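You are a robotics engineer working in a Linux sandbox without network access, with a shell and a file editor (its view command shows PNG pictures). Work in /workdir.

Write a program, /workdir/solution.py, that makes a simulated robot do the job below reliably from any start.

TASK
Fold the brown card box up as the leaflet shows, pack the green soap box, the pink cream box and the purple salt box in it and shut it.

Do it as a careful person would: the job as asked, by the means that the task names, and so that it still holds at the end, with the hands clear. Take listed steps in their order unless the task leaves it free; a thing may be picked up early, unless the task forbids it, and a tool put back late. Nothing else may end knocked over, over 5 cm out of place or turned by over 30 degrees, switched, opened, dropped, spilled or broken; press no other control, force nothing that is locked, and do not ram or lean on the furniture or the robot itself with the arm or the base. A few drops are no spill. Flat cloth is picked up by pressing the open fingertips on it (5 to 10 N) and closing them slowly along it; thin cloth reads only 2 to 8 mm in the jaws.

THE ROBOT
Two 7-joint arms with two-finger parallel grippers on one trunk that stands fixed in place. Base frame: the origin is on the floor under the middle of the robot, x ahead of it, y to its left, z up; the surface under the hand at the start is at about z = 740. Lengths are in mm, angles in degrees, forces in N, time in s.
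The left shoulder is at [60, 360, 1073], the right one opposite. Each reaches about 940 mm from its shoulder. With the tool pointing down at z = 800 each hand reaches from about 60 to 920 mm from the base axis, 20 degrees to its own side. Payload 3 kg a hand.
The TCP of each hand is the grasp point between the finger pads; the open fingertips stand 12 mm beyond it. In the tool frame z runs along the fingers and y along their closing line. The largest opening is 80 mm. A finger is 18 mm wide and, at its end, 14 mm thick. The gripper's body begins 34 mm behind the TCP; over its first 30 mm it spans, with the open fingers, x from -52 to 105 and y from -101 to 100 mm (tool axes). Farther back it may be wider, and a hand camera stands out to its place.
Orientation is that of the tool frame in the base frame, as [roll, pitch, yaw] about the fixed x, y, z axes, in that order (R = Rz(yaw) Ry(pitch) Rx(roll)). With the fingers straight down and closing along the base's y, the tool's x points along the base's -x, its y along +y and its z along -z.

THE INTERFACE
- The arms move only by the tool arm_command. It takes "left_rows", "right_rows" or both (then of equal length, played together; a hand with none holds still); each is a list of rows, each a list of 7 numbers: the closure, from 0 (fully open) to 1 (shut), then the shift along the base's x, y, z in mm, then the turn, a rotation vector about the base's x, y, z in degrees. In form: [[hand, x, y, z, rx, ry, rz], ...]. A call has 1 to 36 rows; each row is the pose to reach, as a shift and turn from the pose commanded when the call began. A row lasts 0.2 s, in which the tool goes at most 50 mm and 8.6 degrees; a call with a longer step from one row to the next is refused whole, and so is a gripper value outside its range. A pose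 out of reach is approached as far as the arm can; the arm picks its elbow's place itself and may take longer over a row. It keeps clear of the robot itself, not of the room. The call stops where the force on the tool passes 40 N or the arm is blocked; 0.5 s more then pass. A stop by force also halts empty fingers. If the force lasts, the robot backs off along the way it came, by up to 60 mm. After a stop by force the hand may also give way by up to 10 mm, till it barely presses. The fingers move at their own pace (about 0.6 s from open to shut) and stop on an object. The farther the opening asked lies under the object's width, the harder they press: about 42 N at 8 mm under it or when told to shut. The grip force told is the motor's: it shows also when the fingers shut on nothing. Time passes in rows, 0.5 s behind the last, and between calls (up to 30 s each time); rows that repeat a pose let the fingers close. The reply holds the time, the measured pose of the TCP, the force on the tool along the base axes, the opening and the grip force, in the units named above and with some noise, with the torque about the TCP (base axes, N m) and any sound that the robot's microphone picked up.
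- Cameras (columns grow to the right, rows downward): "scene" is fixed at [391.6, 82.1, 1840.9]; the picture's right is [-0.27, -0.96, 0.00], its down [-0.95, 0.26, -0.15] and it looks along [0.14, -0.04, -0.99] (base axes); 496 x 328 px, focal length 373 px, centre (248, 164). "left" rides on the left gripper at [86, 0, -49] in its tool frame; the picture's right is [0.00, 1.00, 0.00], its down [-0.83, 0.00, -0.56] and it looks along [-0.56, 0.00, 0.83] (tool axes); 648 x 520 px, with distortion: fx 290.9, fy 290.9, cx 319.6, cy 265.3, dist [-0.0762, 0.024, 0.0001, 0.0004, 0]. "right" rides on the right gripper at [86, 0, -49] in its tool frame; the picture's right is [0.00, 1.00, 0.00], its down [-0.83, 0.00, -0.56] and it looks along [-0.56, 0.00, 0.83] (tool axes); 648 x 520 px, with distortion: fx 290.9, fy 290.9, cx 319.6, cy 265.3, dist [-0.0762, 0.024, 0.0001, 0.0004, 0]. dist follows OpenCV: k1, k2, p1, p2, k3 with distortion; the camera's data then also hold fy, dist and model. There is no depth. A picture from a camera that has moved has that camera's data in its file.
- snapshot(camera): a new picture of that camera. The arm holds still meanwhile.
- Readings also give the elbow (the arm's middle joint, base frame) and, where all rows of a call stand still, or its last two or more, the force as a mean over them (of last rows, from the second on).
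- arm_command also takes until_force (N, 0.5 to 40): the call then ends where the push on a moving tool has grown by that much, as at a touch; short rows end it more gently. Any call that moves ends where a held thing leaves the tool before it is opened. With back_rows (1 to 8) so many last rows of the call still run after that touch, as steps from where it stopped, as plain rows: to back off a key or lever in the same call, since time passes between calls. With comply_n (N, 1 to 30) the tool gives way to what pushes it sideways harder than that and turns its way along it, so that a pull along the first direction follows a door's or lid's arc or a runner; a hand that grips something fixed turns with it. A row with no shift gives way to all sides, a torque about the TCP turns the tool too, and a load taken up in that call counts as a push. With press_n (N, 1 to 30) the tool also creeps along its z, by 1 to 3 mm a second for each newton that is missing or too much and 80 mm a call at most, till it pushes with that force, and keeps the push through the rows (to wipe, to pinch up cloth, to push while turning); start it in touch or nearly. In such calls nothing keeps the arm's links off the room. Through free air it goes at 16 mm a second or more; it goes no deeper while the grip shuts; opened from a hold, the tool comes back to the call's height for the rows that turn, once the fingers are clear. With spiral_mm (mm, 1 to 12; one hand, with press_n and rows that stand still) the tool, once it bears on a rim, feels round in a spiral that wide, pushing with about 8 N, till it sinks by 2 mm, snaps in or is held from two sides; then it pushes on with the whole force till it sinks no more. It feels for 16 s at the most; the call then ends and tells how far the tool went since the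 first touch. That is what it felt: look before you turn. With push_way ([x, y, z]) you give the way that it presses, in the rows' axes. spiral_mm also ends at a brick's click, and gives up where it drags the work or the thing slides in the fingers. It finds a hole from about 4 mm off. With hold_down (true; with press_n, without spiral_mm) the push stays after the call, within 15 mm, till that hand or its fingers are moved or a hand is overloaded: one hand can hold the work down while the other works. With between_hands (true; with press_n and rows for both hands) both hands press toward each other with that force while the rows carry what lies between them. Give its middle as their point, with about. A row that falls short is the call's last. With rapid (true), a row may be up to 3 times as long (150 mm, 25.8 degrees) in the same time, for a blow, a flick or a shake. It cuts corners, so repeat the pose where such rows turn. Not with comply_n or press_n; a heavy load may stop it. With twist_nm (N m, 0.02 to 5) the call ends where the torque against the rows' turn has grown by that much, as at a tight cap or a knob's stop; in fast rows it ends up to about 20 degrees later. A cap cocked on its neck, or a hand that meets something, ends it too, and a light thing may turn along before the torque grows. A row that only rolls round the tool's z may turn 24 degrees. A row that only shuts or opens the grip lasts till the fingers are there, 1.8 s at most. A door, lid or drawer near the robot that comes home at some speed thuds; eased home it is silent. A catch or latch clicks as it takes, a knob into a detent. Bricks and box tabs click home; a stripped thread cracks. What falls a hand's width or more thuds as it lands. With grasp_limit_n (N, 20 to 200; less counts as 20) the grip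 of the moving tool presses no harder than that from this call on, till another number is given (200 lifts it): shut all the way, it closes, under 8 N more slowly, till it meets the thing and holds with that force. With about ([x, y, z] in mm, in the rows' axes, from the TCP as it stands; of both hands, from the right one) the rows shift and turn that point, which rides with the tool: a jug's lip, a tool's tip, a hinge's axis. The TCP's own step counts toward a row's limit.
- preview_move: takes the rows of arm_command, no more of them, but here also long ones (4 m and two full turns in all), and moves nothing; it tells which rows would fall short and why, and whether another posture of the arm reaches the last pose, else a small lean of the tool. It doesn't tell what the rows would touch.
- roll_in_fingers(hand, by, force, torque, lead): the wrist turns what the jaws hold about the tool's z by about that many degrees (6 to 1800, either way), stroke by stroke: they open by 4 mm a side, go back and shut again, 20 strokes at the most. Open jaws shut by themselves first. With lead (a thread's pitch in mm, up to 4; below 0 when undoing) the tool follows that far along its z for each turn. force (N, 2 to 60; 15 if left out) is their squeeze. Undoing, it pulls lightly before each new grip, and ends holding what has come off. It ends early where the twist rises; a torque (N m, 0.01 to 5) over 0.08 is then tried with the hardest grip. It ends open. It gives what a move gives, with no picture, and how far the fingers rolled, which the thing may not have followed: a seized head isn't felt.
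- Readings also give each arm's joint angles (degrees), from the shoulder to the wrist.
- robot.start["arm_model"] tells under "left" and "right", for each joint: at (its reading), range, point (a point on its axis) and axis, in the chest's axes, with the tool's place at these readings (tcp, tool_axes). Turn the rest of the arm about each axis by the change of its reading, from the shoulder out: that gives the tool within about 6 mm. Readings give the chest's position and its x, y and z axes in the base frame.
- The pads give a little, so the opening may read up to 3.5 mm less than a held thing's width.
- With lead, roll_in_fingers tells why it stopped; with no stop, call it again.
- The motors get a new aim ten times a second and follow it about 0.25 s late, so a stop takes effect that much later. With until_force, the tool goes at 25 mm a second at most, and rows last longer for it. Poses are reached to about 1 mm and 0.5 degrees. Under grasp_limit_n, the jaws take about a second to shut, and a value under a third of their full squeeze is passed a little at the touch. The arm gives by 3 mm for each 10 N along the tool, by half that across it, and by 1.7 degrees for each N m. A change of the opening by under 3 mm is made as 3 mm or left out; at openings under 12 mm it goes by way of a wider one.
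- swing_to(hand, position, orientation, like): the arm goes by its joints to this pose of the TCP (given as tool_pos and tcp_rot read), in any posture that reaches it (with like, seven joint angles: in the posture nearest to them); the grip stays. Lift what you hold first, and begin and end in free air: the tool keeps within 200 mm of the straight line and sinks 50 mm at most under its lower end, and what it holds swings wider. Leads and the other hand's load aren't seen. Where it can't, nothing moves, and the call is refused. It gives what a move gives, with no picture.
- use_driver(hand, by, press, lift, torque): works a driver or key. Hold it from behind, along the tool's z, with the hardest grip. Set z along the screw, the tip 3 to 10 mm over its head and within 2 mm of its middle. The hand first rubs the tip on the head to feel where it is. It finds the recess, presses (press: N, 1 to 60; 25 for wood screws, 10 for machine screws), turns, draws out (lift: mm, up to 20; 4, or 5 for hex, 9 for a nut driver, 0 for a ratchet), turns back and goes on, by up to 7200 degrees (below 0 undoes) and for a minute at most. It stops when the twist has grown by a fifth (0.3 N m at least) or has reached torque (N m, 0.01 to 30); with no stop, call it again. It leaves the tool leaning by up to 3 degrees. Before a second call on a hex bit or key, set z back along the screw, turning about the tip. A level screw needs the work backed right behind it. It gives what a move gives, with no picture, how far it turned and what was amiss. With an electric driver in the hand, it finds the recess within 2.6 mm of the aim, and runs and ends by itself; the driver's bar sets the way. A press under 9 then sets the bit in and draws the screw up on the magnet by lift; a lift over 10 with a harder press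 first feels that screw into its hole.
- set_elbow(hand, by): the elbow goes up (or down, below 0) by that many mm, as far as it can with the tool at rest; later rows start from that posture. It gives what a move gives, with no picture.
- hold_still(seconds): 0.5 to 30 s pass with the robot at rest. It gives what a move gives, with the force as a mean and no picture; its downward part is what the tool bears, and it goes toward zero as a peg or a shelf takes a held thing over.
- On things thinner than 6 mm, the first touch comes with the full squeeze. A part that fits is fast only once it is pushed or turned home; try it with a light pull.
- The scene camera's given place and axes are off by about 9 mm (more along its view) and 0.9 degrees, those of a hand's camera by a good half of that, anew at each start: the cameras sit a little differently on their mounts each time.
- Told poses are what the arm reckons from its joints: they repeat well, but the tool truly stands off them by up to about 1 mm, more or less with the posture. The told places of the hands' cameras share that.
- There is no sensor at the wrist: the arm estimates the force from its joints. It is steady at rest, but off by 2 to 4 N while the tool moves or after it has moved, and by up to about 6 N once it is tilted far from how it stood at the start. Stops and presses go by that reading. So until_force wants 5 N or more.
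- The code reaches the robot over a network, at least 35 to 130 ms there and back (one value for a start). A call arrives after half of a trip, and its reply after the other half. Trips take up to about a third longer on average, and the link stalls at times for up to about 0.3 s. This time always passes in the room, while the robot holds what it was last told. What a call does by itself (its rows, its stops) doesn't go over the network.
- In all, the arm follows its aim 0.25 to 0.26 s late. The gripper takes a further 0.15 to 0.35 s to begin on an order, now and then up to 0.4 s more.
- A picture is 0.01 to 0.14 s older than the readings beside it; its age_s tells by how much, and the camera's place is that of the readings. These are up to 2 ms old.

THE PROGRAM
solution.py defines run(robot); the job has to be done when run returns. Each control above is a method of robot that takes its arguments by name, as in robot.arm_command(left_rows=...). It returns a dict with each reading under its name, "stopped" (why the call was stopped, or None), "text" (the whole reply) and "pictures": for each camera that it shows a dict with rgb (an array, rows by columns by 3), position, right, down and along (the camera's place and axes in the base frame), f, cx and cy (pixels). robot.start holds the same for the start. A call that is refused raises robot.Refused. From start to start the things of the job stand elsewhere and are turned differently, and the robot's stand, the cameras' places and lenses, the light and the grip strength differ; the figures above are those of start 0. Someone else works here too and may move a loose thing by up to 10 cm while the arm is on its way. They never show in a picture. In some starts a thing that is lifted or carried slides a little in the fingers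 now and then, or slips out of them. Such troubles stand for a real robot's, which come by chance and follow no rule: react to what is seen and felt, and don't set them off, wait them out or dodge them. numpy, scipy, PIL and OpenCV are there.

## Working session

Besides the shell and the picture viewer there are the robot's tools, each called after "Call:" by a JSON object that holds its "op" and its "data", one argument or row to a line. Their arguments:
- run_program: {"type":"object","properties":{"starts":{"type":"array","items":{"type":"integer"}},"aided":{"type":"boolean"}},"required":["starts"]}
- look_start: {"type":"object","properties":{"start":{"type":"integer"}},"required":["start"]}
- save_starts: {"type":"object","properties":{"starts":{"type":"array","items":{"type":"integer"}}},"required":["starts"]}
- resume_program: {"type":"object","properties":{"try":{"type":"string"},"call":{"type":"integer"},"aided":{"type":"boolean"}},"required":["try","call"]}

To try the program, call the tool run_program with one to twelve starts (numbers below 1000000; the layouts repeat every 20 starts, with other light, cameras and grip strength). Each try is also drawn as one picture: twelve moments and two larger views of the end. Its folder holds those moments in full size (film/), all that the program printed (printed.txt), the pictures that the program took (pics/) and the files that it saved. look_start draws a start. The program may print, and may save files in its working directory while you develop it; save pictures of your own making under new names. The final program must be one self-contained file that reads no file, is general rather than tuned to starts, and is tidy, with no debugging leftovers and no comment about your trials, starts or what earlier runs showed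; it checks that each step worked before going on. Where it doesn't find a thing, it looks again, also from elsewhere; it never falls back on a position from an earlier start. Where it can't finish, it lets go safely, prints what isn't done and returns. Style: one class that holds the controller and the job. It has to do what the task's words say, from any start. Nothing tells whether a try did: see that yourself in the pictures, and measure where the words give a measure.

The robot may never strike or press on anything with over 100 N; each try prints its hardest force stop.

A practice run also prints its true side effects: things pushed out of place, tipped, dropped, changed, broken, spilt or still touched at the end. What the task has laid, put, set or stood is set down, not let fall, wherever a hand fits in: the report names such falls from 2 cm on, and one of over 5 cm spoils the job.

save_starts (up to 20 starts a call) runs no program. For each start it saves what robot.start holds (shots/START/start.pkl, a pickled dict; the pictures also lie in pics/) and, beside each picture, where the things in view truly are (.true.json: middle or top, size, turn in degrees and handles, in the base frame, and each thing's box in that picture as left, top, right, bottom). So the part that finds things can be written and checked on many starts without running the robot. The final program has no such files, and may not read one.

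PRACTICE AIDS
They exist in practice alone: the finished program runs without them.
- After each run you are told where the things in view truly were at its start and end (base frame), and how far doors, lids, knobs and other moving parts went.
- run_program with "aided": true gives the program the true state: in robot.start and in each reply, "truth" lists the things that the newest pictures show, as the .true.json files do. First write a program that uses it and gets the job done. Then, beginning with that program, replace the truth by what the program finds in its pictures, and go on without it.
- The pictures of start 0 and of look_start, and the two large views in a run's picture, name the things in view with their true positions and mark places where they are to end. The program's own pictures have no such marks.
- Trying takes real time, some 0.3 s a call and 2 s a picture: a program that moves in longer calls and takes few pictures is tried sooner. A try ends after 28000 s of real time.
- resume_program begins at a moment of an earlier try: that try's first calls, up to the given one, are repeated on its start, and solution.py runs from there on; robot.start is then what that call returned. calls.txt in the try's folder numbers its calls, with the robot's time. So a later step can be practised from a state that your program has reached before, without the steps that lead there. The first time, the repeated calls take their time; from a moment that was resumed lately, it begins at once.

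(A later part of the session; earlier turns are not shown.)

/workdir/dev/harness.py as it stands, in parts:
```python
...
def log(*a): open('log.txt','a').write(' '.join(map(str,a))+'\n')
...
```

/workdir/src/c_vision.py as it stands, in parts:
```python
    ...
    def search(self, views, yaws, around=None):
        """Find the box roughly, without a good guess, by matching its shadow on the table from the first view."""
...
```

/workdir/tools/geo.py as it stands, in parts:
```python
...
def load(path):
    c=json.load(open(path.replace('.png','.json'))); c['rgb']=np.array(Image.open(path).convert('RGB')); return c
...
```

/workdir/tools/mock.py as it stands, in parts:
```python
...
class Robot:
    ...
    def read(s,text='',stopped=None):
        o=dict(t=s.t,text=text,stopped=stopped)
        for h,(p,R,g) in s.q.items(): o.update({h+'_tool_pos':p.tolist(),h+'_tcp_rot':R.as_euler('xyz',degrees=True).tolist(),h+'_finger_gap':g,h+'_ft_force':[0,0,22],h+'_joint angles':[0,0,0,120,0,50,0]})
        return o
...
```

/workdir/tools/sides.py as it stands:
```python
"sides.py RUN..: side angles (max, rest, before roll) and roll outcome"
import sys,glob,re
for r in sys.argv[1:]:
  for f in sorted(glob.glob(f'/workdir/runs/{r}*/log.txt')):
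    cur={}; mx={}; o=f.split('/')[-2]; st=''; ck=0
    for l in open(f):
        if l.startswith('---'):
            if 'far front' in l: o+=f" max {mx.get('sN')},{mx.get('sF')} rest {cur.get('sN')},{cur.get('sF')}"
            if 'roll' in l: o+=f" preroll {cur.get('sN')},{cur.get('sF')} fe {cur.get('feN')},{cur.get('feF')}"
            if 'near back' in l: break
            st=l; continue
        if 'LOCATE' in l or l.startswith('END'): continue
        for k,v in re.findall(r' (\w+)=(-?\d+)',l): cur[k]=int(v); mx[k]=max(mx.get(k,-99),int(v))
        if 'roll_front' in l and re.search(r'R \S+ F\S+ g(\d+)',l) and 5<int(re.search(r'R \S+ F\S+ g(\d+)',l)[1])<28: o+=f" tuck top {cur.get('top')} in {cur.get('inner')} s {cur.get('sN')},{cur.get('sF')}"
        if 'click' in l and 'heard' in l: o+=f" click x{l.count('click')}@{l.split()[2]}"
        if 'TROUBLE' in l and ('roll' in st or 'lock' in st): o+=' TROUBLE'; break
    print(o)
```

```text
truly, at the start (base frame, mm): brown card box middle [452.0, 136.0, 741.0], turned -2.0 degrees; green soap box middle [511.0, -344.0, 751.0], turned 150.0 degrees; brown card box inside top [453.0, 138.0, 743.0], turned -2.0 degrees; pink cream box middle [416.0, -308.0, 751.0], turned 109.0 degrees; purple salt box middle [530.0, -171.0, 751.0], turned -20.0 degrees; brown card box right side middle [568.0, 131.0, 741.0], turned to -0.0 degrees (shut 90.0, open 0.0); brown card box right back ear middle [573.0, 249.0, 741.0], turned to 0.0 degrees (shut 90.0, open 0.0); brown card box back wall middle [458.0, 257.0, 741.0], turned to -0.0 degrees (shut 90.0, open 0.0); leaflet middle [791.0, 249.0, 873.0], turned -110.0 degrees; brown card box right front ear middle [563.0, 14.0, 741.0], turned to -0.0 degrees (shut 90.0,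 open 0.0); brown card box front wall middle [447.0, 15.0, 741.0], turned to -0.0 degrees (shut 90.0, open 0.0); brown card box right lid wing middle [567.0, 371.0, 741.0], turned to 0.0 degrees (shut 90.0, open 0.0); brown card box left side middle [337.0, 141.0, 741.0], turned to -0.0 degrees (shut 90.0, open 0.0); brown card box wall top middle [446.0, -17.0, 741.0], turned to -0.0 degrees (shut 90.0, open 0.0); brown card box lid middle [462.0, 372.0, 741.0], turned to 0.0 degrees (shut 90.0, open 0.0); brown card box left back ear middle [342.0, 258.0, 741.0], turned to 0.0 degrees (shut 90.0, open 0.0)
truly, at the end (base frame, mm): brown card box middle [440.0, -121.0, 741.0], turned 6.0 degrees; green soap box middle [407.0, -97.0, 754.0], turned 96.0 degrees; brown card box inside top [440.0, -119.0, 743.0], turned 6.0 degrees; pink cream box middle [453.0, -159.0, 754.0], turned 6.0 degrees; purple salt box middle [473.0, -89.0, 754.0], turned 6.0 degrees; brown card box lid flap middle [405.0, 213.0, 762.0], turned to 57.4 degrees (shut 90.0, open 0.0); brown card box wall top middle [450.0, -209.0, 800.0], turned to 87.9 degrees (shut 90.0, open 0.0); brown card box left front ear middle [393.0, -215.0, 771.0], turned to 89.6 degrees (shut 90.0, open 0.0); brown card box front wall middle [450.0, -212.0, 771.0], turned to 89.5 degrees (shut 90.0, open 0.0); brown card box inner wall middle [449.0, -205.0, 771.0], turned to 91.3 degrees (shut 90.0, open 0.0); brown card box right front ear middle [506.0, -203.0, 770.0], turned to 89.6 degrees (shut 90.0, open 0.0); brown card box right lid wing middle [493.0, 126.0, 764.0], turned to 98.9 degrees (shut 90.0, open 0.0); brown card box left lid wing middle [337.0, 110.0, 764.0], turned to 99.8 degrees (shut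 90.0, open 0.0); brown card box lid middle [416.0, 114.0, 742.0], turned to -0.2 degrees (shut 90.0, open 0.0); brown card box left side middle [354.0, -130.0, 771.0], turned to 90.0 degrees (shut 90.0, open 0.0); brown card box right side middle [526.0, -112.0, 771.0], turned to 90.0 degrees (shut 90.0, open 0.0)
truly, parts that move: brown card box right side turns from 90 (shut) to 0 (open) degrees: -0 at the start, -0 to 158.1 on the way, 90 at the end; brown card box right back ear turns from 90 (shut) to 0 (open) degrees: 0 at the start, -68 to 161.7 on the way, 89.4 at the end; brown card box back wall turns from 90 (shut) to 0 (open) degrees: -0 at the start, -0.3 to 88.4 on the way, 0.1 at the end; brown card box right front ear turns from 90 (shut) to 0 (open) degrees: -0 at the start, -68.4 to 152.6 on the way, 89.6 at the end; brown card box front wall turns from 90 (shut) to 0 (open) degrees: -0 at the start, -0 to 90.5 on the way, 89.5 at the end; brown card box right lid wing turns from 90 (shut) to 0 (open) degrees: 0 at the start, 0 to 166.3 on the way, 98.9 at the end; brown card box left side turns from 90 (shut) to 0 (open) degrees: -0 at the start, -0 to 156.8 on the way, 90 at the end; brown card box wall top turns from 90 (shut) to 0 (open) degrees: -0 at the start, -0 to 92 on the way, 87.9 at the end
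Trouble trying to shut the lid: a pose was out of reach.
Trouble trying to shut the lid: a pose was out of reach.
Trouble trying to shut the lid: a pose was out of reach.
Trouble trying to shut the lid: a pose was out of reach.
Trouble trying to shut the lid: a pose was out of reach.
Not done: shut the lid.

start 56: the program ran to its end; ended at 513 s after 322 calls; force stops 0; side effects: none; picture: runs/056_start56/film.png
truly, at the start (base frame, mm): brown card box middle [443.0, 124.0, 741.0], turned 14.0 degrees; green soap box middle [340.0, -260.0, 751.0], turned 4.0 degrees; brown card box inside top [443.0, 125.0, 743.0], turned 14.0 degrees; pink cream box middle [629.0, -128.0, 751.0], turned -118.0 degrees; purple salt box middle [580.0, -277.0, 751.0], turned 16.0 degrees; brown card box right side middle [556.0, 151.0, 741.0], turned to -0.0 degrees (shut 90.0, open 0.0); brown card box back wall middle [415.0, 241.0, 741.0], turned to -0.0 degrees (shut 90.0, open 0.0); brown card box right back ear middle [528.0, 265.0, 741.0], turned to 0.0 degrees (shut 90.0, open 0.0); brown card box right front ear middle [583.0, 37.0, 741.0], turned to -0.0 degrees (shut 90.0, open 0.0); brown card box front wall middle [472.0, 6.0, 741.0], turned to -0.0 degrees (shut 90.0, open 0.0); brown card box left side middle [331.0, 96.0, 741.0], turned to -0.0 degrees (shut 90.0, open 0.0); brown card box inner wall middle [487.0, -56.0, 741.0], turned to -0.0 degrees (shut 90.0, open 0.0); brown card box wall top middle [480.0, -25.0, 741.0], turned to -0.0 degrees (shut 90.0, open 0.0); brown card box left back ear middle [303.0, 210.0, 741.0], turned to 0.0 degrees (shut 90.0, open 0.0); leaflet middle [799.0, 112.0, 873.0], turned -88.0 degrees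; brown card box left front ear middle [359.0, -18.0, 741.0], turned to -0.0 degrees (shut 90.0, open 0.0)
truly, at the end (base frame, mm): brown card box wall top middle [478.0, -233.0, 800.0], turned to 87.8 degrees (shut 90.0, open 0.0); brown card box front wall middle [479.0, -236.0, 771.0], turned to 89.5 degrees (shut 90.0, open 0.0); brown card box inner wall middle [478.0, -229.0, 771.0], turned to 91.5 degrees (shut 90.0, open 0.0); brown card box left side middle [382.0, -155.0, 771.0], turned to 89.9 degrees (shut 90.0, open 0.0); brown card box left lid wing middle [389.0, -150.0, 773.0], turned to 99.0 degrees (shut 90.0, open 0.0); brown card box lid middle [467.0, -138.0, 796.0], turned to 94.2 degrees (shut 90.0, open 0.0); brown card box right side middle [554.0, -134.0, 771.0], turned to 90.1 degrees (shut 90.0, open 0.0)
truly, parts that move: brown card box right side turns from 90 (shut) to 0 (open) degrees: -0 at the start, -0 to 157.4 on the way, 90.1 at the end; brown card box back wall turns from 90 (shut) to 0 (open) degrees: -0 at the start, -0.1 to 90.4 on the way, 88 at the end; brown card box right back ear turns from 90 (shut) to 0 (open) degrees: 0 at the start, -64.9 to 161.7 on the way, 89.5 at the end; brown card box right front ear turns from 90 (shut) to 0 (open) degrees: -0 at the start, -66.5 to 150.9 on the way, 89.6 at the end; brown card box front wall turns from 90 (shut) to 0 (open) degrees: -0 at the start, -0 to 90.5 on the way, 89.5 at the end; brown card box left side turns from 90 (shut) to 0 (open) degrees: -0 at the start, -0 to 157.1 on the way, 89.9 at the end; brown card box inner wall turns from 90 (shut) to 0 (open) degrees: -0 at the start, -1.1 to 109 on the way, 91.5 at the end; brown card box wall top turns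 from 90 (shut) to 0 (open) degrees: -0 at the start, -0 to 96.2 on the way, 87.8 at the end
The box is folded, packed and shut.

start 68: the program ran to its end; ended at 543 s after 354 calls; force stops 0; side effects: none; picture: runs/056_start68/film.png
truly, at the start (base frame, mm): brown card box middle [519.0, 142.0, 741.0], turned 1.0 degrees; green soap box middle [564.0, -214.0, 751.0], turned -152.0 degrees; brown card box inside top [519.0, 144.0, 743.0], turned 1.0 degrees; pink cream box middle [545.0, -302.0, 751.0], turned -11.0 degrees; purple salt box middle [765.0, -258.0, 751.0], turned -108.0 degrees; brown card box back wall middle [517.0, 263.0, 741.0], turned to -0.0 degrees (shut 90.0, open 0.0); brown card box right side middle [635.0, 144.0, 741.0], turned to -0.0 degrees (shut 90.0, open 0.0); brown card box right back ear middle [632.0, 262.0, 741.0], turned to 0.0 degrees (shut 90.0, open 0.0); brown card box left side middle [403.0, 140.0, 741.0], turned to -0.0 degrees (shut 90.0, open 0.0); brown card box left back ear middle [401.0, 258.0, 741.0], turned to 0.0 degrees (shut 90.0, open 0.0); brown card box front wall middle [521.0, 22.0, 741.0], turned to -0.0 degrees (shut 90.0, open 0.0); brown card box right front ear middle [636.0, 27.0, 741.0], turned to -0.0 degrees (shut 90.0, open 0.0); brown card box lid middle [515.0, 379.0, 741.0], turned to 0.0 degrees (shut 90.0, open 0.0); brown card box right lid wing middle [620.0, 384.0, 741.0], turned to 0.0 degrees (shut 90.0, open 0.0); brown card box wall top middle [521.0, -11.0, 741.0], turned to -0.0 degrees (shut 90.0, open 0.0); brown card box left front ear middle [405.0, 23.0, 741.0], turned to -0.0 degrees (shut 90.0, open 0.0)
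truly, at the end (base frame, mm): brown card box wall top middle [556.0, -236.0, 800.0], turned to 82.8 degrees (shut 90.0, open 0.0); brown card box front wall middle [556.0, -239.0, 771.0], turned to 89.6 degrees (shut 90.0, open 0.0); brown card box inner wall middle [555.0, -232.0, 772.0], turned to 96.4 degrees (shut 90.0, open 0.0); brown card box left side middle [467.0, -149.0, 771.0], turned to 90.0 degrees (shut 90.0, open 0.0); brown card box left lid wing middle [475.0, -145.0, 773.0], turned to 98.2 degrees (shut 90.0, open 0.0); brown card box lid middle [553.0, -140.0, 796.0], turned to 94.2 degrees (shut 90.0, open 0.0)
truly, parts that move: brown card box back wall turns from 90 (shut) to 0 (open) degrees: -0 at the start, -0.3 to 90.3 on the way, 88 at the end; brown card box right side turns from 90 (shut) to 0 (open) degrees: -0 at the start, -0 to 158 on the way, 89.9 at the end; brown card box right back ear turns from 90 (shut) to 0 (open) degrees: 0 at the start, -66.5 to 156.4 on the way, 89.5 at the end; brown card box left side turns from 90 (shut) to 0 (open) degrees: -0 at the start, -0 to 156.8 on the way, 90 at the end; brown card box left back ear turns from 90 (shut) to 0 (open) degrees: 0 at the start, -64.6 to 159.7 on the way, 89.5 at the end; brown card box front wall turns from 90 (shut) to 0 (open) degrees: -0 at the start, -0 to 90.5 on the way, 89.6 at the end; brown card box right front ear turns from 90 (shut) to 0 (open) degrees: -0 at the start, -68.2 to 150.3 on the way, 89.6 at the end; brown card box lid turns from 90 (shut) to 0 (open) degrees: 0 at the start, -2.6 to 94.2 on the way, 94.2 at the end
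purple salt box: a move was cut short (stopped in row 3 (right hand): the held thing left the tool; the commanded pose is now the measured one)
The box is folded, packed and shut.

start 81: the program ran to its end; ended at 619 s after 386 calls; force stops 0; side effects: none; picture: runs/056_start81/film.png
truly, at the start (base frame, mm): brown card box middle [621.0, 94.0, 741.0], turned 5.0 degrees; green soap box middle [593.0, -253.0, 751.0], turned -24.0 degrees; brown card box inside top [621.0, 96.0, 743.0], turned 5.0 degrees; pink cream box middle [478.0, -146.0, 751.0], turned 80.0 degrees; purple salt box middle [718.0, -181.0, 751.0], turned -3.0 degrees; brown card box left side middle [506.0, 83.0, 741.0], turned to -0.0 degrees (shut 90.0, open 0.0); brown card box back wall middle [610.0, 214.0, 741.0], turned to -0.0 degrees (shut 90.0, open 0.0); brown card box left back ear middle [496.0, 201.0, 741.0], turned to 0.0 degrees (shut 90.0, open 0.0); brown card box front wall middle [632.0, -26.0, 741.0], turned to -0.0 degrees (shut 90.0, open 0.0); brown card box left front ear middle [517.0, -34.0, 741.0], turned to -0.0 degrees (shut 90.0, open 0.0); brown card box right side middle [737.0, 104.0, 741.0], turned to -0.0 degrees (shut 90.0, open 0.0); brown card box wall top middle [635.0, -59.0, 741.0], turned to -0.0 degrees (shut 90.0, open 0.0); brown card box right back ear middle [726.0, 221.0, 741.0], turned to 0.0 degrees (shut 90.0, open 0.0); brown card box inner wall middle [638.0, -90.0, 741.0], turned to -0.0 degrees (shut 90.0, open 0.0); brown card box right front ear middle [747.0, -13.0, 741.0], turned to -0.0 degrees (shut 90.0, open 0.0); brown card box lid middle [600.0, 329.0, 741.0], turned to 0.0 degrees (shut 90.0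, open 0.0)
truly, at the end (base frame, mm): brown card box wall top middle [557.0, -234.0, 800.0], turned to 85.2 degrees (shut 90.0, open 0.0); brown card box front wall middle [557.0, -238.0, 771.0], turned to 89.5 degrees (shut 90.0, open 0.0); brown card box inner wall middle [557.0, -230.0, 771.0], turned to 94.0 degrees (shut 90.0, open 0.0); brown card box left side middle [466.0, -150.0, 771.0], turned to 89.9 degrees (shut 90.0, open 0.0); brown card box left lid wing middle [474.0, -145.0, 774.0], turned to 97.7 degrees (shut 90.0, open 0.0); brown card box lid middle [553.0, -139.0, 797.0], turned to 93.8 degrees (shut 90.0, open 0.0)
truly, parts that move: brown card box left side turns from 90 (shut) to 0 (open) degrees: -0 at the start, -0 to 157 on the way, 89.9 at the end; brown card box back wall turns from 90 (shut) to 0 (open) degrees: -0 at the start, -0.1 to 88 on the way, 88 at the end; brown card box left back ear turns from 90 (shut) to 0 (open) degrees: 0 at the start, -65.3 to 160.2 on the way, 89.5 at the end; brown card box front wall turns from 90 (shut) to 0 (open) degrees: -0 at the start, -0 to 90.6 on the way, 89.5 at the end; brown card box left front ear turns from 90 (shut) to 0 (open) degrees: -0 at the start, -65.3 to 150.5 on the way, 89.6 at the end; brown card box right side turns from 90 (shut) to 0 (open) degrees: -0 at the start, -0 to 157.6 on the way, 90.1 at the end; brown card box wall top turns from 90 (shut) to 0 (open) degrees: -0 at the start, -0 to 96.4 on the way, 85.2 at the end; brown card box right back ear turns from 90 (shut) to 0 (open) degrees: 0 at the start, -65.6 to 157.4 on the way, 89.5 at the end
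Trouble trying to fold the far wing: the crease stands at only 3 degrees.
The box is folded, packed and shut.

start 87: the program ran to its end; ended at 539 s after 339 calls; force stops 0; side effects: none; picture: runs/056_start87/film.png
truly, at the start (base frame, mm): brown card box middle [609.0, 166.0, 741.0], turned -9.0 degrees; green soap box middle [518.0, -100.0, 751.0], turned 36.0 degrees; brown card box inside top [610.0, 167.0, 743.0], turned -9.0 degrees; pink cream box middle [660.0, -251.0, 751.0], turned 20.0 degrees; purple salt box middle [695.0, -88.0, 751.0], turned 54.0 degrees; brown card box left side middle [495.0, 184.0, 741.0], turned to 0.0 degrees (shut 90.0, open 0.0); brown card box left back ear middle [514.0, 300.0, 741.0], turned to 0.0 degrees (shut 90.0, open 0.0); brown card box back wall middle [629.0, 285.0, 741.0], turned to -0.0 degrees (shut 90.0, open 0.0); brown card box left front ear middle [476.0, 68.0, 741.0], turned to -0.0 degrees (shut 90.0, open 0.0); brown card box front wall middle [590.0, 47.0, 741.0], turned to -0.0 degrees (shut 90.0, open 0.0); brown card box left lid wing middle [545.0, 419.0, 741.0], turned to 0.0 degrees (shut 90.0, open 0.0); brown card box lid middle [647.0, 399.0, 741.0], turned to 0.0 degrees (shut 90.0, open 0.0); brown card box right side middle [723.0, 147.0, 741.0], turned to -0.0 degrees (shut 90.0, open 0.0); brown card box wall top middle [585.0, 15.0, 741.0], turned to -0.0 degrees (shut 90.0, open 0.0); brown card box right back ear middle [742.0, 263.0, 741.0], turned to 0.0 degrees (shut 90.0, open 0.0); brown card box inner wall middle [579.0, -17.0, 741.0], turned to -0.0 degrees (shut 90.0, open 0.0)
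truly, at the end (base frame, mm): brown card box wall top middle [549.0, -234.0, 800.0], turned to 86.0 degrees (shut 90.0, open 0.0); brown card box front wall middle [549.0, -238.0, 771.0], turned to 89.5 degrees (shut 90.0, open 0.0); brown card box inner wall middle [549.0, -231.0, 771.0], turned to 93.3 degrees (shut 90.0, open 0.0); brown card box left side middle [461.0, -148.0, 771.0], turned to 90.1 degrees (shut 90.0, open 0.0); brown card box left lid wing middle [469.0, -144.0, 774.0], turned to 98.9 degrees (shut 90.0, open 0.0); brown card box lid middle [547.0, -139.0, 797.0], turned to 93.6 degrees (shut 90.0, open 0.0)
truly, parts that move: brown card box left side turns from 90 (shut) to 0 (open) degrees: 0 at the start, 0 to 157.1 on the way, 90.1 at the end; brown card box left back ear turns from 90 (shut) to 0 (open) degrees: 0 at the start, -65.4 to 158.4 on the way, 89.5 at the end; brown card box back wall turns from 90 (shut) to 0 (open) degrees: -0 at the start, -0.1 to 88.2 on the way, 87.9 at the end; brown card box left front ear turns from 90 (shut) to 0 (open) degrees: -0 at the start, -65.5 to 150.7 on the way, 89.6 at the end; brown card box front wall turns from 90 (shut) to 0 (open) degrees: -0 at the start, -0 to 90.6 on the way, 89.5 at the end; brown card box left lid wing turns from 90 (shut) to 0 (open) degrees: 0 at the start, 0 to 166.8 on the way, 98.9 at the end; brown card box lid turns from 90 (shut) to 0 (open) degrees: 0 at the start, -2.6 to 93.6 on the way, 93.6 at the end; brown card box right side turns from 90 (shut) to 0 (open) degrees: -0 at the start, -0 to 157.3 on the way, 90.4 at the end
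The box is folded, packed and shut.

start 89: the program ran to its end; ended at 518 s after 330 calls; force stops 0; side effects: none; picture: runs/056_start89/film.png
truly, at the start (base frame, mm): brown card box middle [466.0, 206.0, 741.0], turned -44.0 degrees; green soap box middle [428.0, -193.0, 751.0], turned 119.0 degrees; brown card box inside top [467.0, 208.0, 743.0], turned -44.0 degrees; pink cream box middle [571.0, -166.0, 751.0], turned -52.0 degrees; purple salt box middle [581.0, -32.0, 751.0], turned -119.0 degrees; brown card box lid middle [629.0, 377.0, 741.0], turned to 0.0 degrees (shut 90.0, open 0.0); brown card box back wall middle [549.0, 294.0, 741.0], turned to -0.0 degrees (shut 90.0, open 0.0); brown card box right lid wing middle [707.0, 308.0, 741.0], turned to 0.0 degrees (shut 90.0, open 0.0); brown card box right back ear middle [631.0, 212.0, 741.0], turned to 0.0 degrees (shut 90.0, open 0.0); brown card box left lid wing middle [556.0, 452.0, 741.0], turned to 0.0 degrees (shut 90.0, open 0.0); brown card box lid flap middle [705.0, 458.0, 741.0], turned to 0.0 degrees (shut 90.0, open 0.0); brown card box left back ear middle [464.0, 371.0, 741.0], turned to 0.0 degrees (shut 90.0, open 0.0); brown card box right side middle [550.0, 127.0, 741.0], turned to -0.0 degrees (shut 90.0, open 0.0); brown card box left side middle [382.0, 286.0, 741.0], turned to 0.0 degrees (shut 90.0, open 0.0); leaflet middle [918.0, 171.0, 873.0], turned -80.0 degrees; brown card box right front ear middle [469.0, 42.0, 741.0], turned to -0.0 degrees (shut 90.0, open 0.0)
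truly, at the end (base frame, mm): brown card box wall top middle [551.0, -237.0, 800.0], turned to 86.5 degrees (shut 90.0, open 0.0); brown card box front wall middle [551.0, -241.0, 771.0], turned to 89.5 degrees (shut 90.0, open 0.0); brown card box inner wall middle [551.0, -234.0, 771.0], turned to 92.7 degrees (shut 90.0, open 0.0); brown card box left side middle [462.0, -151.0, 771.0], turned to 90.0 degrees (shut 90.0, open 0.0); brown card box left lid wing middle [470.0, -147.0, 773.0], turned to 98.6 degrees (shut 90.0, open 0.0); brown card box lid middle [549.0, -142.0, 796.0], turned to 94.2 degrees (shut 90.0, open 0.0); stepped wall panel middle [571.0, -842.0, 789.0], turned -90.0 degrees
truly, parts that move: brown card box lid turns from 90 (shut) to 0 (open) degrees: 0 at the start, -2.5 to 94.2 on the way, 94.2 at the end; brown card box back wall turns from 90 (shut) to 0 (open) degrees: -0 at the start, -0.1 to 88.3 on the way, 88 at the end; brown card box right lid wing turns from 90 (shut) to 0 (open) degrees: 0 at the start, 0 to 166.8 on the way, 98.8 at the end; brown card box right back ear turns from 90 (shut) to 0 (open) degrees: 0 at the start, -66.9 to 159.6 on the way, 89.5 at the end; brown card box left lid wing turns from 90 (shut) to 0 (open) degrees: 0 at the start, 0 to 166.5 on the way, 98.6 at the end; brown card box lid flap turns from 90 (shut) to 0 (open) degrees: 0 at the start, 0 to 96.5 on the way, 85.7 at the end; brown card box left back ear turns from 90 (shut) to 0 (open) degrees: 0 at the start, -64.5 to 159 on the way, 89.5 at the end; brown card box right side turns from 90 (shut) to 0 (open) degrees: -0 at the start, -0 to 157.9 on the way, 90.1 at the end
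The box is folded, packed and shut.

start 90: the program ran to its end; ended at 610 s after 380 calls; force stops 1, the hardest at 40 N; side effects: none; picture: runs/056_start90/film.png
truly, at the start (base frame, mm): brown card box middle [575.0, 57.0, 741.0], turned -34.0 degrees; green soap box middle [417.0, -193.0, 751.0], turned -126.0 degrees; brown card box inside top [576.0, 59.0, 743.0], turned -34.0 degrees; pink cream box middle [735.0, -133.0, 751.0], turned 154.0 degrees; purple salt box middle [644.0, -254.0, 751.0], turned 169.0 degrees; brown card box left side middle [479.0, 121.0, 741.0], turned to -0.0 degrees (shut 90.0, open 0.0); brown card box left back ear middle [544.0, 219.0, 741.0], turned to 0.0 degrees (shut 90.0, open 0.0); brown card box back wall middle [642.0, 158.0, 741.0], turned to -0.0 degrees (shut 90.0, open 0.0); brown card box left front ear middle [414.0, 23.0, 741.0], turned to -0.0 degrees (shut 90.0, open 0.0); brown card box right front ear middle [606.0, -105.0, 741.0], turned to -0.0 degrees (shut 90.0, open 0.0); brown card box front wall middle [508.0, -43.0, 741.0], turned to -0.0 degrees (shut 90.0, open 0.0); brown card box inner wall middle [473.0, -97.0, 741.0], turned to -0.0 degrees (shut 90.0, open 0.0); brown card box right side middle [671.0, -7.0, 741.0], turned to -0.0 degrees (shut 90.0, open 0.0); brown card box right back ear middle [736.0, 91.0, 741.0], turned to 0.0 degrees (shut 90.0, open 0.0); brown card box left lid wing middle [621.0, 315.0, 741.0], turned to 0.0 degrees (shut 90.0, open 0.0); brown card box wall top middle [490.0, -70.0, 741.0], turned to -0.0 degrees (shut 90.0, open 0.0)
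truly, at the end (base frame, mm): brown card box wall top middle [551.0, -233.0, 800.0], turned to 86.8 degrees (shut 90.0, open 0.0); brown card box front wall middle [551.0, -236.0, 771.0], turned to 89.5 degrees (shut 90.0, open 0.0); brown card box inner wall middle [551.0, -229.0, 771.0], turned to 92.5 degrees (shut 90.0, open 0.0); brown card box left side middle [462.0, -147.0, 771.0], turned to 89.8 degrees (shut 90.0, open 0.0); brown card box lid middle [548.0, -138.0, 797.0], turned to 93.9 degrees (shut 90.0, open 0.0)
truly, parts that move: brown card box left side turns from 90 (shut) to 0 (open) degrees: -0 at the start, -0 to 157.2 on the way, 89.8 at the end; brown card box left back ear turns from 90 (shut) to 0 (open) degrees: 0 at the start, -65.8 to 157.1 on the way, 89.5 at the end; brown card box back wall turns from 90 (shut) to 0 (open) degrees: -0 at the start, -0.4 to 88.4 on the way, 88 at the end; brown card box left front ear turns from 90 (shut) to 0 (open) degrees: -0 at the start, -65.9 to 151.1 on the way, 89.6 at the end; brown card box right front ear turns from 90 (shut) to 0 (open) degrees: -0 at the start, -68.4 to 150.6 on the way, 89.6 at the end; brown card box front wall turns from 90 (shut) to 0 (open) degrees: -0 at the start, -0 to 90.6 on the way, 89.5 at the end; brown card box inner wall turns from 90 (shut) to 0 (open) degrees: -0 at the start, -1.6 to 108.5 on the way, 92.5 at the end; brown card box right side turns from 90 (shut) to 0 (open) degrees: -0 at the start, -0 to 158 on the way, 90 at the end
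Trouble trying to fold the near wing: the crease stands at only 15 degrees.
The box is folded, packed and shut.

start 93: the program ran to its end; ended at 382 s after 246 calls; force stops 3, the hardest at 42 N; side effects: none; picture: runs/056_start93/film.png
truly, at the start (base frame, mm): brown card box middle [590.0, 206.0, 741.0], turned -12.0 degrees; green soap box middle [599.0, -218.0, 751.0], turned 44.0 degrees; brown card box inside top [590.0, 208.0, 743.0], turned -12.0 degrees; pink cream box middle [712.0, -271.0, 751.0], turned -9.0 degrees; purple salt box middle [811.0, -100.0, 751.0], turned 46.0 degrees; brown card box left side middle [477.0, 231.0, 741.0], turned to -0.0 degrees (shut 90.0, open 0.0); brown card box back wall middle [615.0, 325.0, 741.0], turned to -0.0 degrees (shut 90.0, open 0.0); brown card box left back ear middle [502.0, 346.0, 741.0], turned to 0.0 degrees (shut 90.0, open 0.0); brown card box left front ear middle [453.0, 115.0, 741.0], turned to -0.0 degrees (shut 90.0, open 0.0); brown card box front wall middle [565.0, 88.0, 741.0], turned to -0.0 degrees (shut 90.0, open 0.0); brown card box right side middle [703.0, 182.0, 741.0], turned to -0.0 degrees (shut 90.0, open 0.0); brown card box wall top middle [558.0, 57.0, 741.0], turned to -0.0 degrees (shut 90.0, open 0.0); brown card box right back ear middle [728.0, 297.0, 741.0], turned to 0.0 degrees (shut 90.0, open 0.0); brown card box lid middle [639.0, 438.0, 741.0], turned to 0.0 degrees (shut 90.0, open 0.0); brown card box inner wall middle [552.0, 25.0, 741.0], turned to -0.0 degrees (shut 90.0, open 0.0); brown card box left lid wing middle [537.0, 463.0, 741.0], turned to 0.0 degrees (shut 90.0, open 0.0)
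truly, at the end (base frame, mm): brown card box middle [606.0, 273.0, 742.0], turned -15.0 degrees; green soap box middle [599.0, -218.0, 751.0], turned 44.0 degrees; brown card box inside top [606.0, 275.0, 743.0], turned -15.0 degrees; pink cream box middle [712.0, -271.0, 751.0], turned -9.0 degrees; purple salt box middle [811.0, -100.0, 751.0], turned 46.0 degrees; brown card box left lid wing middle [567.0, 532.0, 742.0], turned to 0.1 degrees (shut 90.0, open 0.0); brown card box left back ear middle [536.0, 409.0, 771.0], turned to -34.7 degrees (shut 90.0, open 0.0); brown card box lid middle [668.0, 501.0, 741.0], turned to 0.0 degrees (shut 90.0, open 0.0); brown card box left side middle [523.0, 296.0, 771.0], turned to 90.2 degrees (shut 90.0, open 0.0); brown card box lid flap middle [697.0, 608.0, 742.0], turned to 0.1 degrees (shut 90.0, open 0.0); brown card box back wall middle [637.0, 390.0, 742.0], turned to -0.0 degrees (shut 90.0, open 0.0); brown card box right lid wing middle [770.0, 477.0, 742.0], turned to 0.1 degrees (shut 90.0, open 0.0)
truly, parts that move: brown card box left side turns from 90 (shut) to 0 (open) degrees: -0 at the start, -0 to 157.3 on the way, 90.2 at the end; brown card box back wall turns from 90 (shut) to 0 (open) degrees: -0 at the start, -0.1 to 0.7 on the way, -0 at the end; brown card box left back ear turns from 90 (shut) to 0 (open) degrees: 0 at the start, -66 to 0 on the way, -34.7 at the end; brown card box left front ear turns from 90 (shut) to 0 (open) degrees: -0 at the start, -66 to 150.5 on the way, 87.7 at the end; brown card box front wall turns from 90 (shut) to 0 (open) degrees: -0 at the start, -0 to 90.5 on the way, 55.9 at the end; brown card box right side turns from 90 (shut) to 0 (open) degrees: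 -0 at the start, -0 to 157.1 on the way, 90.1 at the end; brown card box wall top turns from 90 (shut) to 0 (open) degrees: -0 at the start, -0 to 96.7 on the way, 49.6 at the end; brown card box right back ear turns from 90 (shut) to 0 (open) degrees: 0 at the start, -65.1 to 0.1 on the way, -32.6 at the end
Trouble trying to raise the first side: a move was cut short (stopped in row 6 (left hand): the force on the tool passed its limit at 40 N (the readings are from after the stop); the commanded pose is now the measured one).
Trouble trying to roll the front wall in and lock it: the tabs did not click home.
Trouble trying to roll the front wall in and lock it: a move was cut short (stopped in row 11 (right hand): the force on the tool passed its limit at 42 N (the readings are from after the stop); the commanded pose is now the measured one).
Trouble trying to roll the front wall in and lock it: the inner wall did not go down.
Trouble trying to roll the front wall in and lock it: a pose was out of reach.
Trouble trying to roll the front wall in and lock it: a pose was out of reach.
Not done: roll the front wall in and lock it, fold the near back ear, fold the far back ear, fold the back wall, pack the green soap box, pack the pink cream box, pack the purple salt box, lay the lid out, fold the near wing, bring the lid within reach, fold the far wing, fold the flap, shut the lid.

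start 94: the program ran to its end; ended at 560 s after 345 calls; force stops 0; side effects: none; picture: runs/056_start94/film.png
truly, at the start (base frame, mm): brown card box middle [499.0, 87.0, 741.0], turned -3.0 degrees; green soap box middle [698.0, -211.0, 751.0], turned -20.0 degrees; brown card box inside top [500.0, 89.0, 743.0], turned -3.0 degrees; pink cream box middle [575.0, -285.0, 751.0], turned 168.0 degrees; purple salt box middle [501.0, -198.0, 751.0], turned 55.0 degrees; brown card box right side middle [615.0, 82.0, 741.0], turned to -0.0 degrees (shut 90.0, open 0.0); brown card box right back ear middle [620.0, 199.0, 741.0], turned to 0.0 degrees (shut 90.0, open 0.0); brown card box back wall middle [505.0, 208.0, 741.0], turned to -0.0 degrees (shut 90.0, open 0.0); leaflet middle [814.0, 191.0, 873.0], turned -82.0 degrees; brown card box right front ear middle [609.0, -36.0, 741.0], turned to -0.0 degrees (shut 90.0, open 0.0); brown card box front wall middle [494.0, -34.0, 741.0], turned to -0.0 degrees (shut 90.0, open 0.0); brown card box wall top middle [492.0, -66.0, 741.0], turned to -0.0 degrees (shut 90.0, open 0.0); brown card box left side middle [384.0, 92.0, 741.0], turned to 0.0 degrees (shut 90.0, open 0.0); brown card box inner wall middle [491.0, -98.0, 741.0], turned to -0.0 degrees (shut 90.0, open 0.0); brown card box left back ear middle [390.0, 210.0, 741.0], turned to 0.0 degrees (shut 90.0, open 0.0); brown card box right lid wing middle [615.0, 322.0, 741.0], turned to 0.0 degrees (shut 90.0, open 0.0)
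truly, at the end (base frame, mm): brown card box wall top middle [502.0, -256.0, 800.0], turned to 87.4 degrees (shut 90.0, open 0.0); brown card box front wall middle [502.0, -259.0, 771.0], turned to 89.5 degrees (shut 90.0, open 0.0); brown card box inner wall middle [501.0, -252.0, 771.0], turned to 91.9 degrees (shut 90.0, open 0.0); brown card box left side middle [405.0, -178.0, 771.0], turned to 90.4 degrees (shut 90.0, open 0.0); brown card box lid middle [490.0, -161.0, 797.0], turned to 93.5 degrees (shut 90.0, open 0.0); brown card box right side middle [577.0, -158.0, 771.0], turned to 90.4 degrees (shut 90.0, open 0.0)
truly, parts that move: brown card box right side turns from 90 (shut) to 0 (open) degrees: -0 at the start, -0 to 158 on the way, 90.4 at the end; brown card box right back ear turns from 90 (shut) to 0 (open) degrees: 0 at the start, -68 to 160.4 on the way, 89.5 at the end; brown card box back wall turns from 90 (shut) to 0 (open) degrees: -0 at the start, -0.1 to 89.7 on the way, 87.9 at the end; brown card box right front ear turns from 90 (shut) to 0 (open) degrees: -0 at the start, -68.2 to 150.5 on the way, 89.6 at the end; brown card box front wall turns from 90 (shut) to 0 (open) degrees: -0 at the start, -0 to 90.6 on the way, 89.5 at the end; brown card box wall top turns from 90 (shut) to 0 (open) degrees: -0 at the start, -0 to 96.6 on the way, 87.4 at the end; brown card box left side turns from 90 (shut) to 0 (open) degrees: 0 at the start, 0 to 156.7 on the way, 90.4 at the end; brown card box inner wall turns from 90 (shut) to 0 (open) degrees: -0 at the start, -1.5 to 109.5 on the way, 91.9 at the end
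The box is folded, packed and shut.
```

```bash
cd /workdir; cd tools; python sides.py 056 | cut -c5-; cd ../runs; S='s/L [-0-9.,]* F[-0-9,]* g[0-9.]* R/R/'; awk '/--- roll/,0' 056_start93/log.txt | cut -c1-170 | sed "$S" | sed -n '8,50p'
```

```text
start56 max 157,157 rest 90,92 preroll 89,88 fe 85,83 click x2@lock_tabs:901
start60 max 156,158 rest 90,92 preroll 87,87 fe 83,83 click x2@lock_tabs:901
start63 max 157,157 rest 90,92 preroll 88,88 fe 83,83 click x2@lock_tabs:901
start68 max 156,158 rest 90,93 preroll 86,89 fe 82,84 click x2@lock_tabs:902
start77 max 157,158 rest 90,93 preroll 88,88 fe 84,83 click x2@lock_tabs:901
start79 max 156,158 rest 90,93 preroll 89,88 fe 84,84 click x2@lock_tabs:901
start81 max 157,158 rest 90,93 preroll 87,87 fe 83,83 click x2@lock_tabs:901
start87 max 156,156 rest 90,92 preroll 88,87 fe 83,84 click x2@lock_tabs:901
start89 max 156,158 rest 92,90 preroll 88,88 fe 83,83 click x2@lock_tabs:902
start90 max 157,158 rest 93,90 preroll 88,88 fe 84,83 click x2@lock_tabs:901
start93 max 157,157 rest 90,92 preroll 88,90 fe 83,85 TROUBLE
start94 max 156,158 rest 90,93 preroll 87,87 fe 83,83 click x2@lock_tabs:901
133 [195] roll_front:866 R 0.2,-82.3,65.1 F1,-4,7 g42.8 top=47 inner=13 front=90 feF=90 feN=92 
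134 [196] roll_front:868 R 0.3,-80.9,51.5 F2,-2,7 g43.2 top=76 inner=12 front=87 feN=90 sN=87 
135 [199] tuck_inner_wall:880 L 1.2,229.2,128.5 F-0,0,1 g80.0 top=79 inner=10 
136 [201] tuck_inner_wall:882 R 0.3,-76.6,42.1 F1,0,4 g27.6 brown@573,163,742,-16,0 top=97 inner=35 front=90 sN=90 sF=90 stopped in row 7 (right hand): the held thing lef
137 [203] tuck_inner_wall:882 R -0.0,-88.4,29.6 F-0,1,5 g18.4 brown@571,156,741,-16,0 inner=72 top=90 
138 [205] lock_tabs:892 R -0.0,-80.2,35.4 F1,-2,1 g30.4 brown@572,160,741,-16,0 inner=55 top=87 front=88 
139 [206] lock_tabs:893 R 0.1,-79.8,15.0 F1,0,4 g30.2 inner=60 top=96 
140 [208] lock_tabs:894 R 0.2,-86.6,15.0 F1,-1,4 g21.6 brown@571,157,742,-16,0 inner=77 top=88 
141 [209] lock_tabs:897 R -0.3,-87.1,14.3 F1,-1,1 g24.2 brown@570,155,741,-16,0 inner=70 top=92 
142 [211] lock_tabs:898 R -0.2,-86.8,14.7 F1,-0,2 g21.2 brown@571,157,741,-16,0 inner=79 top=86 
143 [213] lock_tabs:897 R 0.0,-86.9,14.6 F1,-1,2 g23.2 inner=73 top=90 
144 [214] lock_tabs:898 R 0.1,-87.1,15.0 F1,1,2 g20.4 inner=82 top=84 
145 [216] lock_tabs:897 R -0.0,-87.4,14.6 F0,-1,3 g22.8 inner=75 top=89 
146 [218] lock_tabs:898 R 0.4,-86.8,15.1 F0,-2,3 g20.4 inner=82 top=84 
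147 [219] lock_tabs:897 R -0.0,-87.4,14.6 F0,-1,4 g23.0 brown@571,155,741,-16,0 inner=75 top=89 
148 [221] lock_tabs:898 R -0.0,-87.4,14.9 F0,-2,4 g21.0 inner=80 top=85 
149 [223] lock_tabs:897 R 0.1,-86.9,14.7 F-0,-3,5 g22.8 inner=75 top=89 
150 [224] lock_tabs:898 R 0.2,-87.0,14.8 F-0,-2,4 g21.2 inner=80 top=86 
151 [226] lock_tabs:897 R 0.2,-87.2,14.6 F-0,-2,3 g23.2 inner=75 top=89 
152 [228] lock_tabs:898 R 0.3,-86.6,14.8 F0,-1,4 g21.2 brown@571,157,742,-16,0 inner=79 top=86 
153 [229] lock_tabs:897 R 0.2,-87.0,14.6 F0,-1,2 g23.2 inner=74 top=89 
154 [231] lock_tabs:898 R 0.3,-87.0,15.0 F-0,-3,7 g20.4 inner=82 top=84 
155 [234] lock_tabs:901 R 0.9,-86.0,15.0 F-4,-7,19 g20.4 
156 [236] lock_tabs:902 R 1.6,-84.7,15.0 F-2,-6,29 g19.8 brown@574,159,741,-16,0 inner=84 
157 [240] lock_tabs:901 R 1.1,-86.1,15.1 F-4,-8,25 g19.6 top=82 
158 [242] lock_tabs:902 R 1.3,-85.8,15.1 F-4,-9,30 g19.4 inner=86 
159 [246] lock_tabs:901 R 0.7,-85.6,15.4 F-4,-7,26 g18.6 brown@572,159,741,-16,0 inner=88 top=80 
160 [248] lock_tabs:902 R 1.0,-85.3,15.5 F-5,-8,28 g18.6 
161 [252] lock_tabs:901 R 0.6,-86.2,15.6 F-7,-10,29 g17.8 inner=91 top=78 
162 [254] lock_tabs:902 R 1.1,-85.5,15.8 F-0,-2,4 g17.6 
163 [258] lock_tabs:901 R 0.6,-86.4,15.6 F-8,-12,33 g16.4 inner=96 front=89 top=75 
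164 [261] lock_tabs:902 R 1.0,-85.2,15.8 F-5,-10,28 g16.4 
165 [264] fold_front:922 R 1.5,-84.9,17.0 F-0,-1,2 g79.8 brown@574,160,741,-16,0 front=85 inner=65 top=68 
   TROUBLE the tabs did not click home
166 [265] lift_off:625 L 0.8,229.0,154.3 F0,-1,0 g80.0 
167 [266] lift_off:626 L 0.7,228.9,154.0 F0,-1,0 g80.0 
168 [267] lift_off:625 R 0.3,-87.0,25.5 F-0,-1,-1 g79.8 brown@571,157,742,-16,0 inner=57 front=54 top=54 feN=88 feF=88 
169 [268] lift_off:626 R -0.0,-87.5,127.4 F-1,-1,0 g79.8 front=51 
170 [272] hover:636 R -30.0,-166.0,147.7 F-1,-0,1 g79.8 
171 [272] locate:476 snap left
172 [272] locate:476 snap right
   LOCATE moved 2.6 571.7,157.1,-15.4 err 0.3,-0.7,0.3 front 76/51 top 36/53 sN 90/90 sF 92/90 0.5s
173 [275] bear_down:658 L -0.8,85.8,9.9 F-0,-1,0 g80.0 
```

```bash
cd /workdir/runs; for r in 63 77 93; do grep -B4 -m1 TROUBLE 056_start$r/log.txt | cut -c1-170; done; echo; grep -B5 'TROUBLE' 056_start63/log.txt | tail -6 | cut -c1-170; echo; grep -A7 -m1 -e '--- shut' 056_start79/log.txt | cut -c1-420; grep PLAN 056_start79/log.txt | tail -2
```

```text
28 [32] press:671 L 1.6,85.4,4.5 F2,2,20 g79.9 
29 [34] fold_up:778 L -0.4,84.9,4.5 F2,2,20 g79.9 R -154.7,-71.4,5.3 F-2,2,1 g0.0 
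30 [37] fold_up:782 L -0.3,84.7,4.5 F2,2,20 g79.9 R -79.5,-71.5,43.6 F-7,1,-1 g0.0 sN=116 
31 [39] fold_up:783 R -58.2,-71.4,31.3 F-1,1,5 g0.0 brown@659,60,741,21,0 feN=-15 sN=142 beN=-15 stopped in row 10 (left hand): the force on the tool passed its limit at 
   TROUBLE a move was cut short (stopped in row 10 (left hand): the force on the tool passed its limit at 40 N (the readings are from after the stop); the commanded pose 
25 [31] press:671 L 0.8,85.2,4.3 F3,3,20 g80.0 
26 [32] fold_up:778 L -0.3,84.9,4.4 F1,3,20 g80.0 R -155.0,-72.0,5.4 F-4,-0,0 g0.0 
27 [36] fold_up:782 L -0.1,84.7,4.4 F1,3,21 g80.0 R -79.5,-72.1,43.3 F-6,-1,-1 g0.0 sN=117 
28 [38] fold_up:783 R -59.2,-72.2,31.0 F-2,-2,7 g0.0 brown@445,48,741,23,0 feN=-14 sN=142 beN=-14 stopped in row 10 (left hand): the force on the tool passed its limit at
   TROUBLE a move was cut short (stopped in row 10 (left hand): the force on the tool passed its limit at 40 N (the readings are from after the stop); the commanded pose 
22 [24] peel:751 R -162.4,-72.3,-0.4 F1,-0,1 g0.0 
23 [26] press:671 L -0.3,85.0,4.0 F-3,2,20 g80.0 
24 [26] press:671 L -0.3,85.0,4.0 F-3,1,24 g80.0 
25 [28] peel:758 R -154.6,-71.7,3.0 F2,-0,0 g0.0 brown@594,207,741,-11,0 stopped in row 6 (left hand): the force on the tool passed its limit at 40 N (the readings are fr
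   TROUBLE a move was cut short (stopped in row 6 (left hand): the force on the tool passed its limit at 40 N (the readings are from after the stop); the commanded pose i

   LOCATE moved 4.0 521.9,-18.3,-22.1 err 0.4,0.9,-0.3 wN 101/100 0.2s
--- bring the lid within reach (call 258)
   PLAN [ 548. -140.    0.] slack 49
259 [402] lift_off:624 R 0.3,163.3,3.4 F2,0,21 g75.6 
260 [403] lift_off:625 R -0.6,162.8,4.0 F-1,0,-1 g75.8 stopped in row 3 (right hand): the force on the tool passed its limit at 40 N (the readings are from after the stop
   TROUBLE a move was cut short (stopped in row 3 (right hand): the force on the tool passed its limit at 40 N (the readings are from after the stop); the commanded pose 

--- shut the lid (call 311)
312 [490] lift_off:624 R 1.2,164.6,4.3 F-1,-3,18 g75.6 
313 [491] lift_off:625 R 0.6,164.3,22.5 F-1,0,2 g75.6 
314 [492] lift_off:626 R 0.6,164.5,130.1 F-2,-1,1 g75.6 
315 [494] shut_lid:1099 L 10.7,502.0,217.6 F-1,-1,-2 g79.6 R 0.5,164.8,129.6 F-1,2,2 g75.6 
316 [497] hover:636 R 0.7,233.3,161.7 F-1,1,3 g79.6 right hand out of reach, approached as far as the arm can: row 10 (row 10: joint 1 at its end (1 is at the shoulder); short by 9.0 mm and 6.0 degrees)
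317 [497] locate:476 snap right
   LOCATE moved 0.7 442.6,-119.6,5.9 err 2.6,1.1,-0.0 back 1/0 0.2s
   PLAN [ 440. -120.    5.] slack 30
   PLAN [ 440. -120.    5.] slack 30
```

```bash
cd /workdir/runs; grep -A14 -m1 -e '--- shut' 056_start79/log.txt | tail -7| cut -c1-330; python - <<'E'
import json
J={json.loads(l)[0]:json.loads(l) for l in open('/workdir/runs/056_start79/joints.txt')}
for k in sorted(J):
    if k in (240,260,280,300,312,314,315,316,318,319,320,321,322,326): print(k,J[k][2])
J={json.loads(l)[0]:json.loads(l) for l in open('/workdir/runs/056_start56/joints.txt')}
ks=sorted(J)
import re
n=int(re.search(r'shut the lid \(call (\d+)',open('/workdir/runs/056_start56/log.txt').read())[1])
for k in ks:
    if n<k<n+12: print('56',k,J[k][2])
import pickle
s=pickle.load(open('/workdir/shots/0/start.pkl','rb'))
print([j['range'] for j in s['arm_model']['right']['joints']] if 'joints' in s['arm_model']['right'] else s['arm_model']['right'])
E
S='s/L [-0-9.,]* F[-0-9,]* g[0-9.]* R/R/'; awk '/--- roll/,/--- fold the near back/' 056_start87/log.txt | cut -c1-130 | sed "$S" | sed -n '9,22p'
```

```text
318 [498] shut_lid:1101 R -0.5,232.9,161.8 F-1,2,3 g79.6 right hand out of reach, approached as far as the arm can: row 1 (row 1: joint 1 at its end (1 is at the shoulder); short by 22.0 mm and 7.0 degrees)
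   TROUBLE a pose was out of reach
319 [499] lift_off:625 L 9.0,501.5,242.4 F-1,0,-1 g79.6 
320 [500] lift_off:626 L 9.2,501.5,242.3 F-1,0,-1 g79.6 
321 [501] lift_off:625 R -0.4,232.9,187.0 F0,3,0 g79.6 
322 [502] lift_off:626 R -0.6,233.1,186.9 F0,3,0 g79.6 
323 [503] shut_lid:1099 L 9.4,501.6,217.6 F-3,-1,-0 g79.6 R -0.8,233.1,187.0 F-0,3,1 g79.6 
240 [68.2, 52.2, -19.3, 92.6, 28.7, 36.0, -41.5]
260 [62.1, 23.1, -31.9, 147.9, 45.1, 17.1, -16.4]
280 [161.0, -67.8, -116.6, 120.5, -82.1, 52.6, -2.0]
300 [161.0, -67.7, -116.7, 120.6, -82.1, 52.8, -1.5]
312 [160.9, -67.7, -116.6, 120.6, -82.1, 52.7, -1.5]
314 [152.2, -59.3, -101.1, 125.2, -68.8, 60.4, -5.9]
315 [152.3, -59.3, -101.2, 125.1, -68.8, 60.5, -5.9]
316 [163.6, -78.8, -90.2, 112.3, -80.3, 84.9, 56.2]
318 [163.6, -78.7, -90.2, 112.3, -80.2, 84.9, 56.0]
319 [163.6, -78.7, -90.2, 112.3, -80.2, 84.9, 56.0]
320 [163.6, -78.7, -90.2, 112.3, -80.2, 84.9, 56.0]
321 [163.4, -77.0, -88.0, 111.8, -77.8, 86.3, 55.6]
322 [163.4, -77.0, -88.0, 111.8, -77.8, 86.3, 55.6]
326 [163.6, -71.2, -91.2, 111.9, -73.6, 81.5, 56.1]
56 294 [15.6, 37.4, 24.4, 125.0, -32.7, 21.3, -29.9]
56 295 [14.0, 34.9, 26.3, 126.4, -31.3, 22.4, -30.8]
56 296 [3.6, 20.2, 39.4, 129.9, -17.8, 33.1, -39.8]
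56 297 [3.6, 20.3, 39.4, 129.8, -17.8, 33.2, -39.9]
56 298 [25.9, 22.6, 26.5, 114.1, -14.0, 46.5, 34.6]
56 300 [39.8, 44.5, 17.2, 99.9, -19.6, 38.7, 61.7]
56 301 [35.6, 35.3, 19.1, 107.8, -17.3, 39.7, 58.7]
56 302 [24.9, 12.5, 22.8, 122.2, -6.7, 46.4, 45.7]
56 303 [15.9, -5.8, 16.2, 138.7, 2.3, 46.9, 24.3]
56 304 [8.3, 6.5, -0.5, 147.4, 47.5, 35.0, -39.9]
{'at': [14.64, -12.92, 7.26, 136.49, 1.93, 56.29, 20.59], 'range': [[-164.0, 164.0], [-99.0, 99.0], [-164.0, 164.0], [6.0, 174.0], [-164.0, 164.0], [-33.0, 179.0], [-209.0, 119.0]], 'point': [[60.0, -360.0, 0.0], [60.0, -360.0, 0.0], [-8.4, -377.9, 308.0], [66.2, -347.6, 326.3], [407.1, -216.2, 182.1], [407.1, -216.2, 182.1], [489.5, -185.2, 75.2]], 'axis': [[0.0, 0.0, 1.0], [-0.2527, 0.9676, 0.0], [-0.2163, -0.0565, 0.9747], [-0.3699, 0.9287, -0.0283], [0.7789, 0.2934, -0.5543], [-0.3526, 0.9358, -0.0002], [0.0009, 0.0002, -1.0]], 'slides': [False, False, False, False, False, False, False], 'tcp': [489.6, -185.2, -24.8], 'tool_axes': [[-1.0, -0.0009, -0.0009], [-0.0009, 1.0, 0.0002], [0.0009, 0.0002, -1.0]]}
115 [171] roll_front:868 R 0.4,-81.1,51.2 F1,1,3 g43.4 top=77 front=88 
116 [172] tuck_inner_wall:880 L 0.1,230.0,130.5 F-0,-1,1 g80.0 top=80 inner=11 sF=88 sN=88 
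117 [176] tuck_inner_wall:882 R 0.6,-83.3,37.3 F-0,7,13 g16.7 brown@560,181,741,-16,0 top=96 inner=65 feF=90 feN=90 sF=91 sN=91 
118 [178] lock_tabs:892 R 0.7,-78.7,37.6 F-1,2,1 g29.8 top=91 inner=50 
119 [179] lock_tabs:893 R 0.6,-78.6,16.7 F1,0,3 g30.1 brown@559,179,741,-16,0 inner=58 top=96 
120 [180] lock_tabs:894 R 0.7,-85.9,16.7 F-0,0,2 g18.3 brown@559,177,741,-16,0 inner=89 front=90 top=78 
121 [182] lock_tabs:897 R 0.6,-85.6,15.9 F0,1,1 g20.8 inner=82 top=84 
122 [184] lock_tabs:898 R 0.4,-85.8,16.5 F-1,-1,2 g15.8 brown@559,179,742,-16,0 inner=96 top=75 
123 [186] lock_tabs:897 R 0.4,-85.9,16.7 F1,0,1 g17.1 
124 [188] lock_tabs:898 R 0.5,-85.2,17.3 F1,1,0 g9.0 brown@560,182,742,-16,0 inner=112 top=68 
125 [190] lock_tabs:901 R 0.9,-85.4,15.9 F-0,-4,15 g9.3 inner=99 top=81 heard: click, click
126 [193] lock_tabs:902 R 1.9,-83.4,14.9 F-2,-3,20 g15.5 inner=91 top=89 
127 [195] lock_tabs:905 R 0.5,-85.8,16.1 F1,2,-3 g9.3 
--- fold the near back ear (call 127)
```

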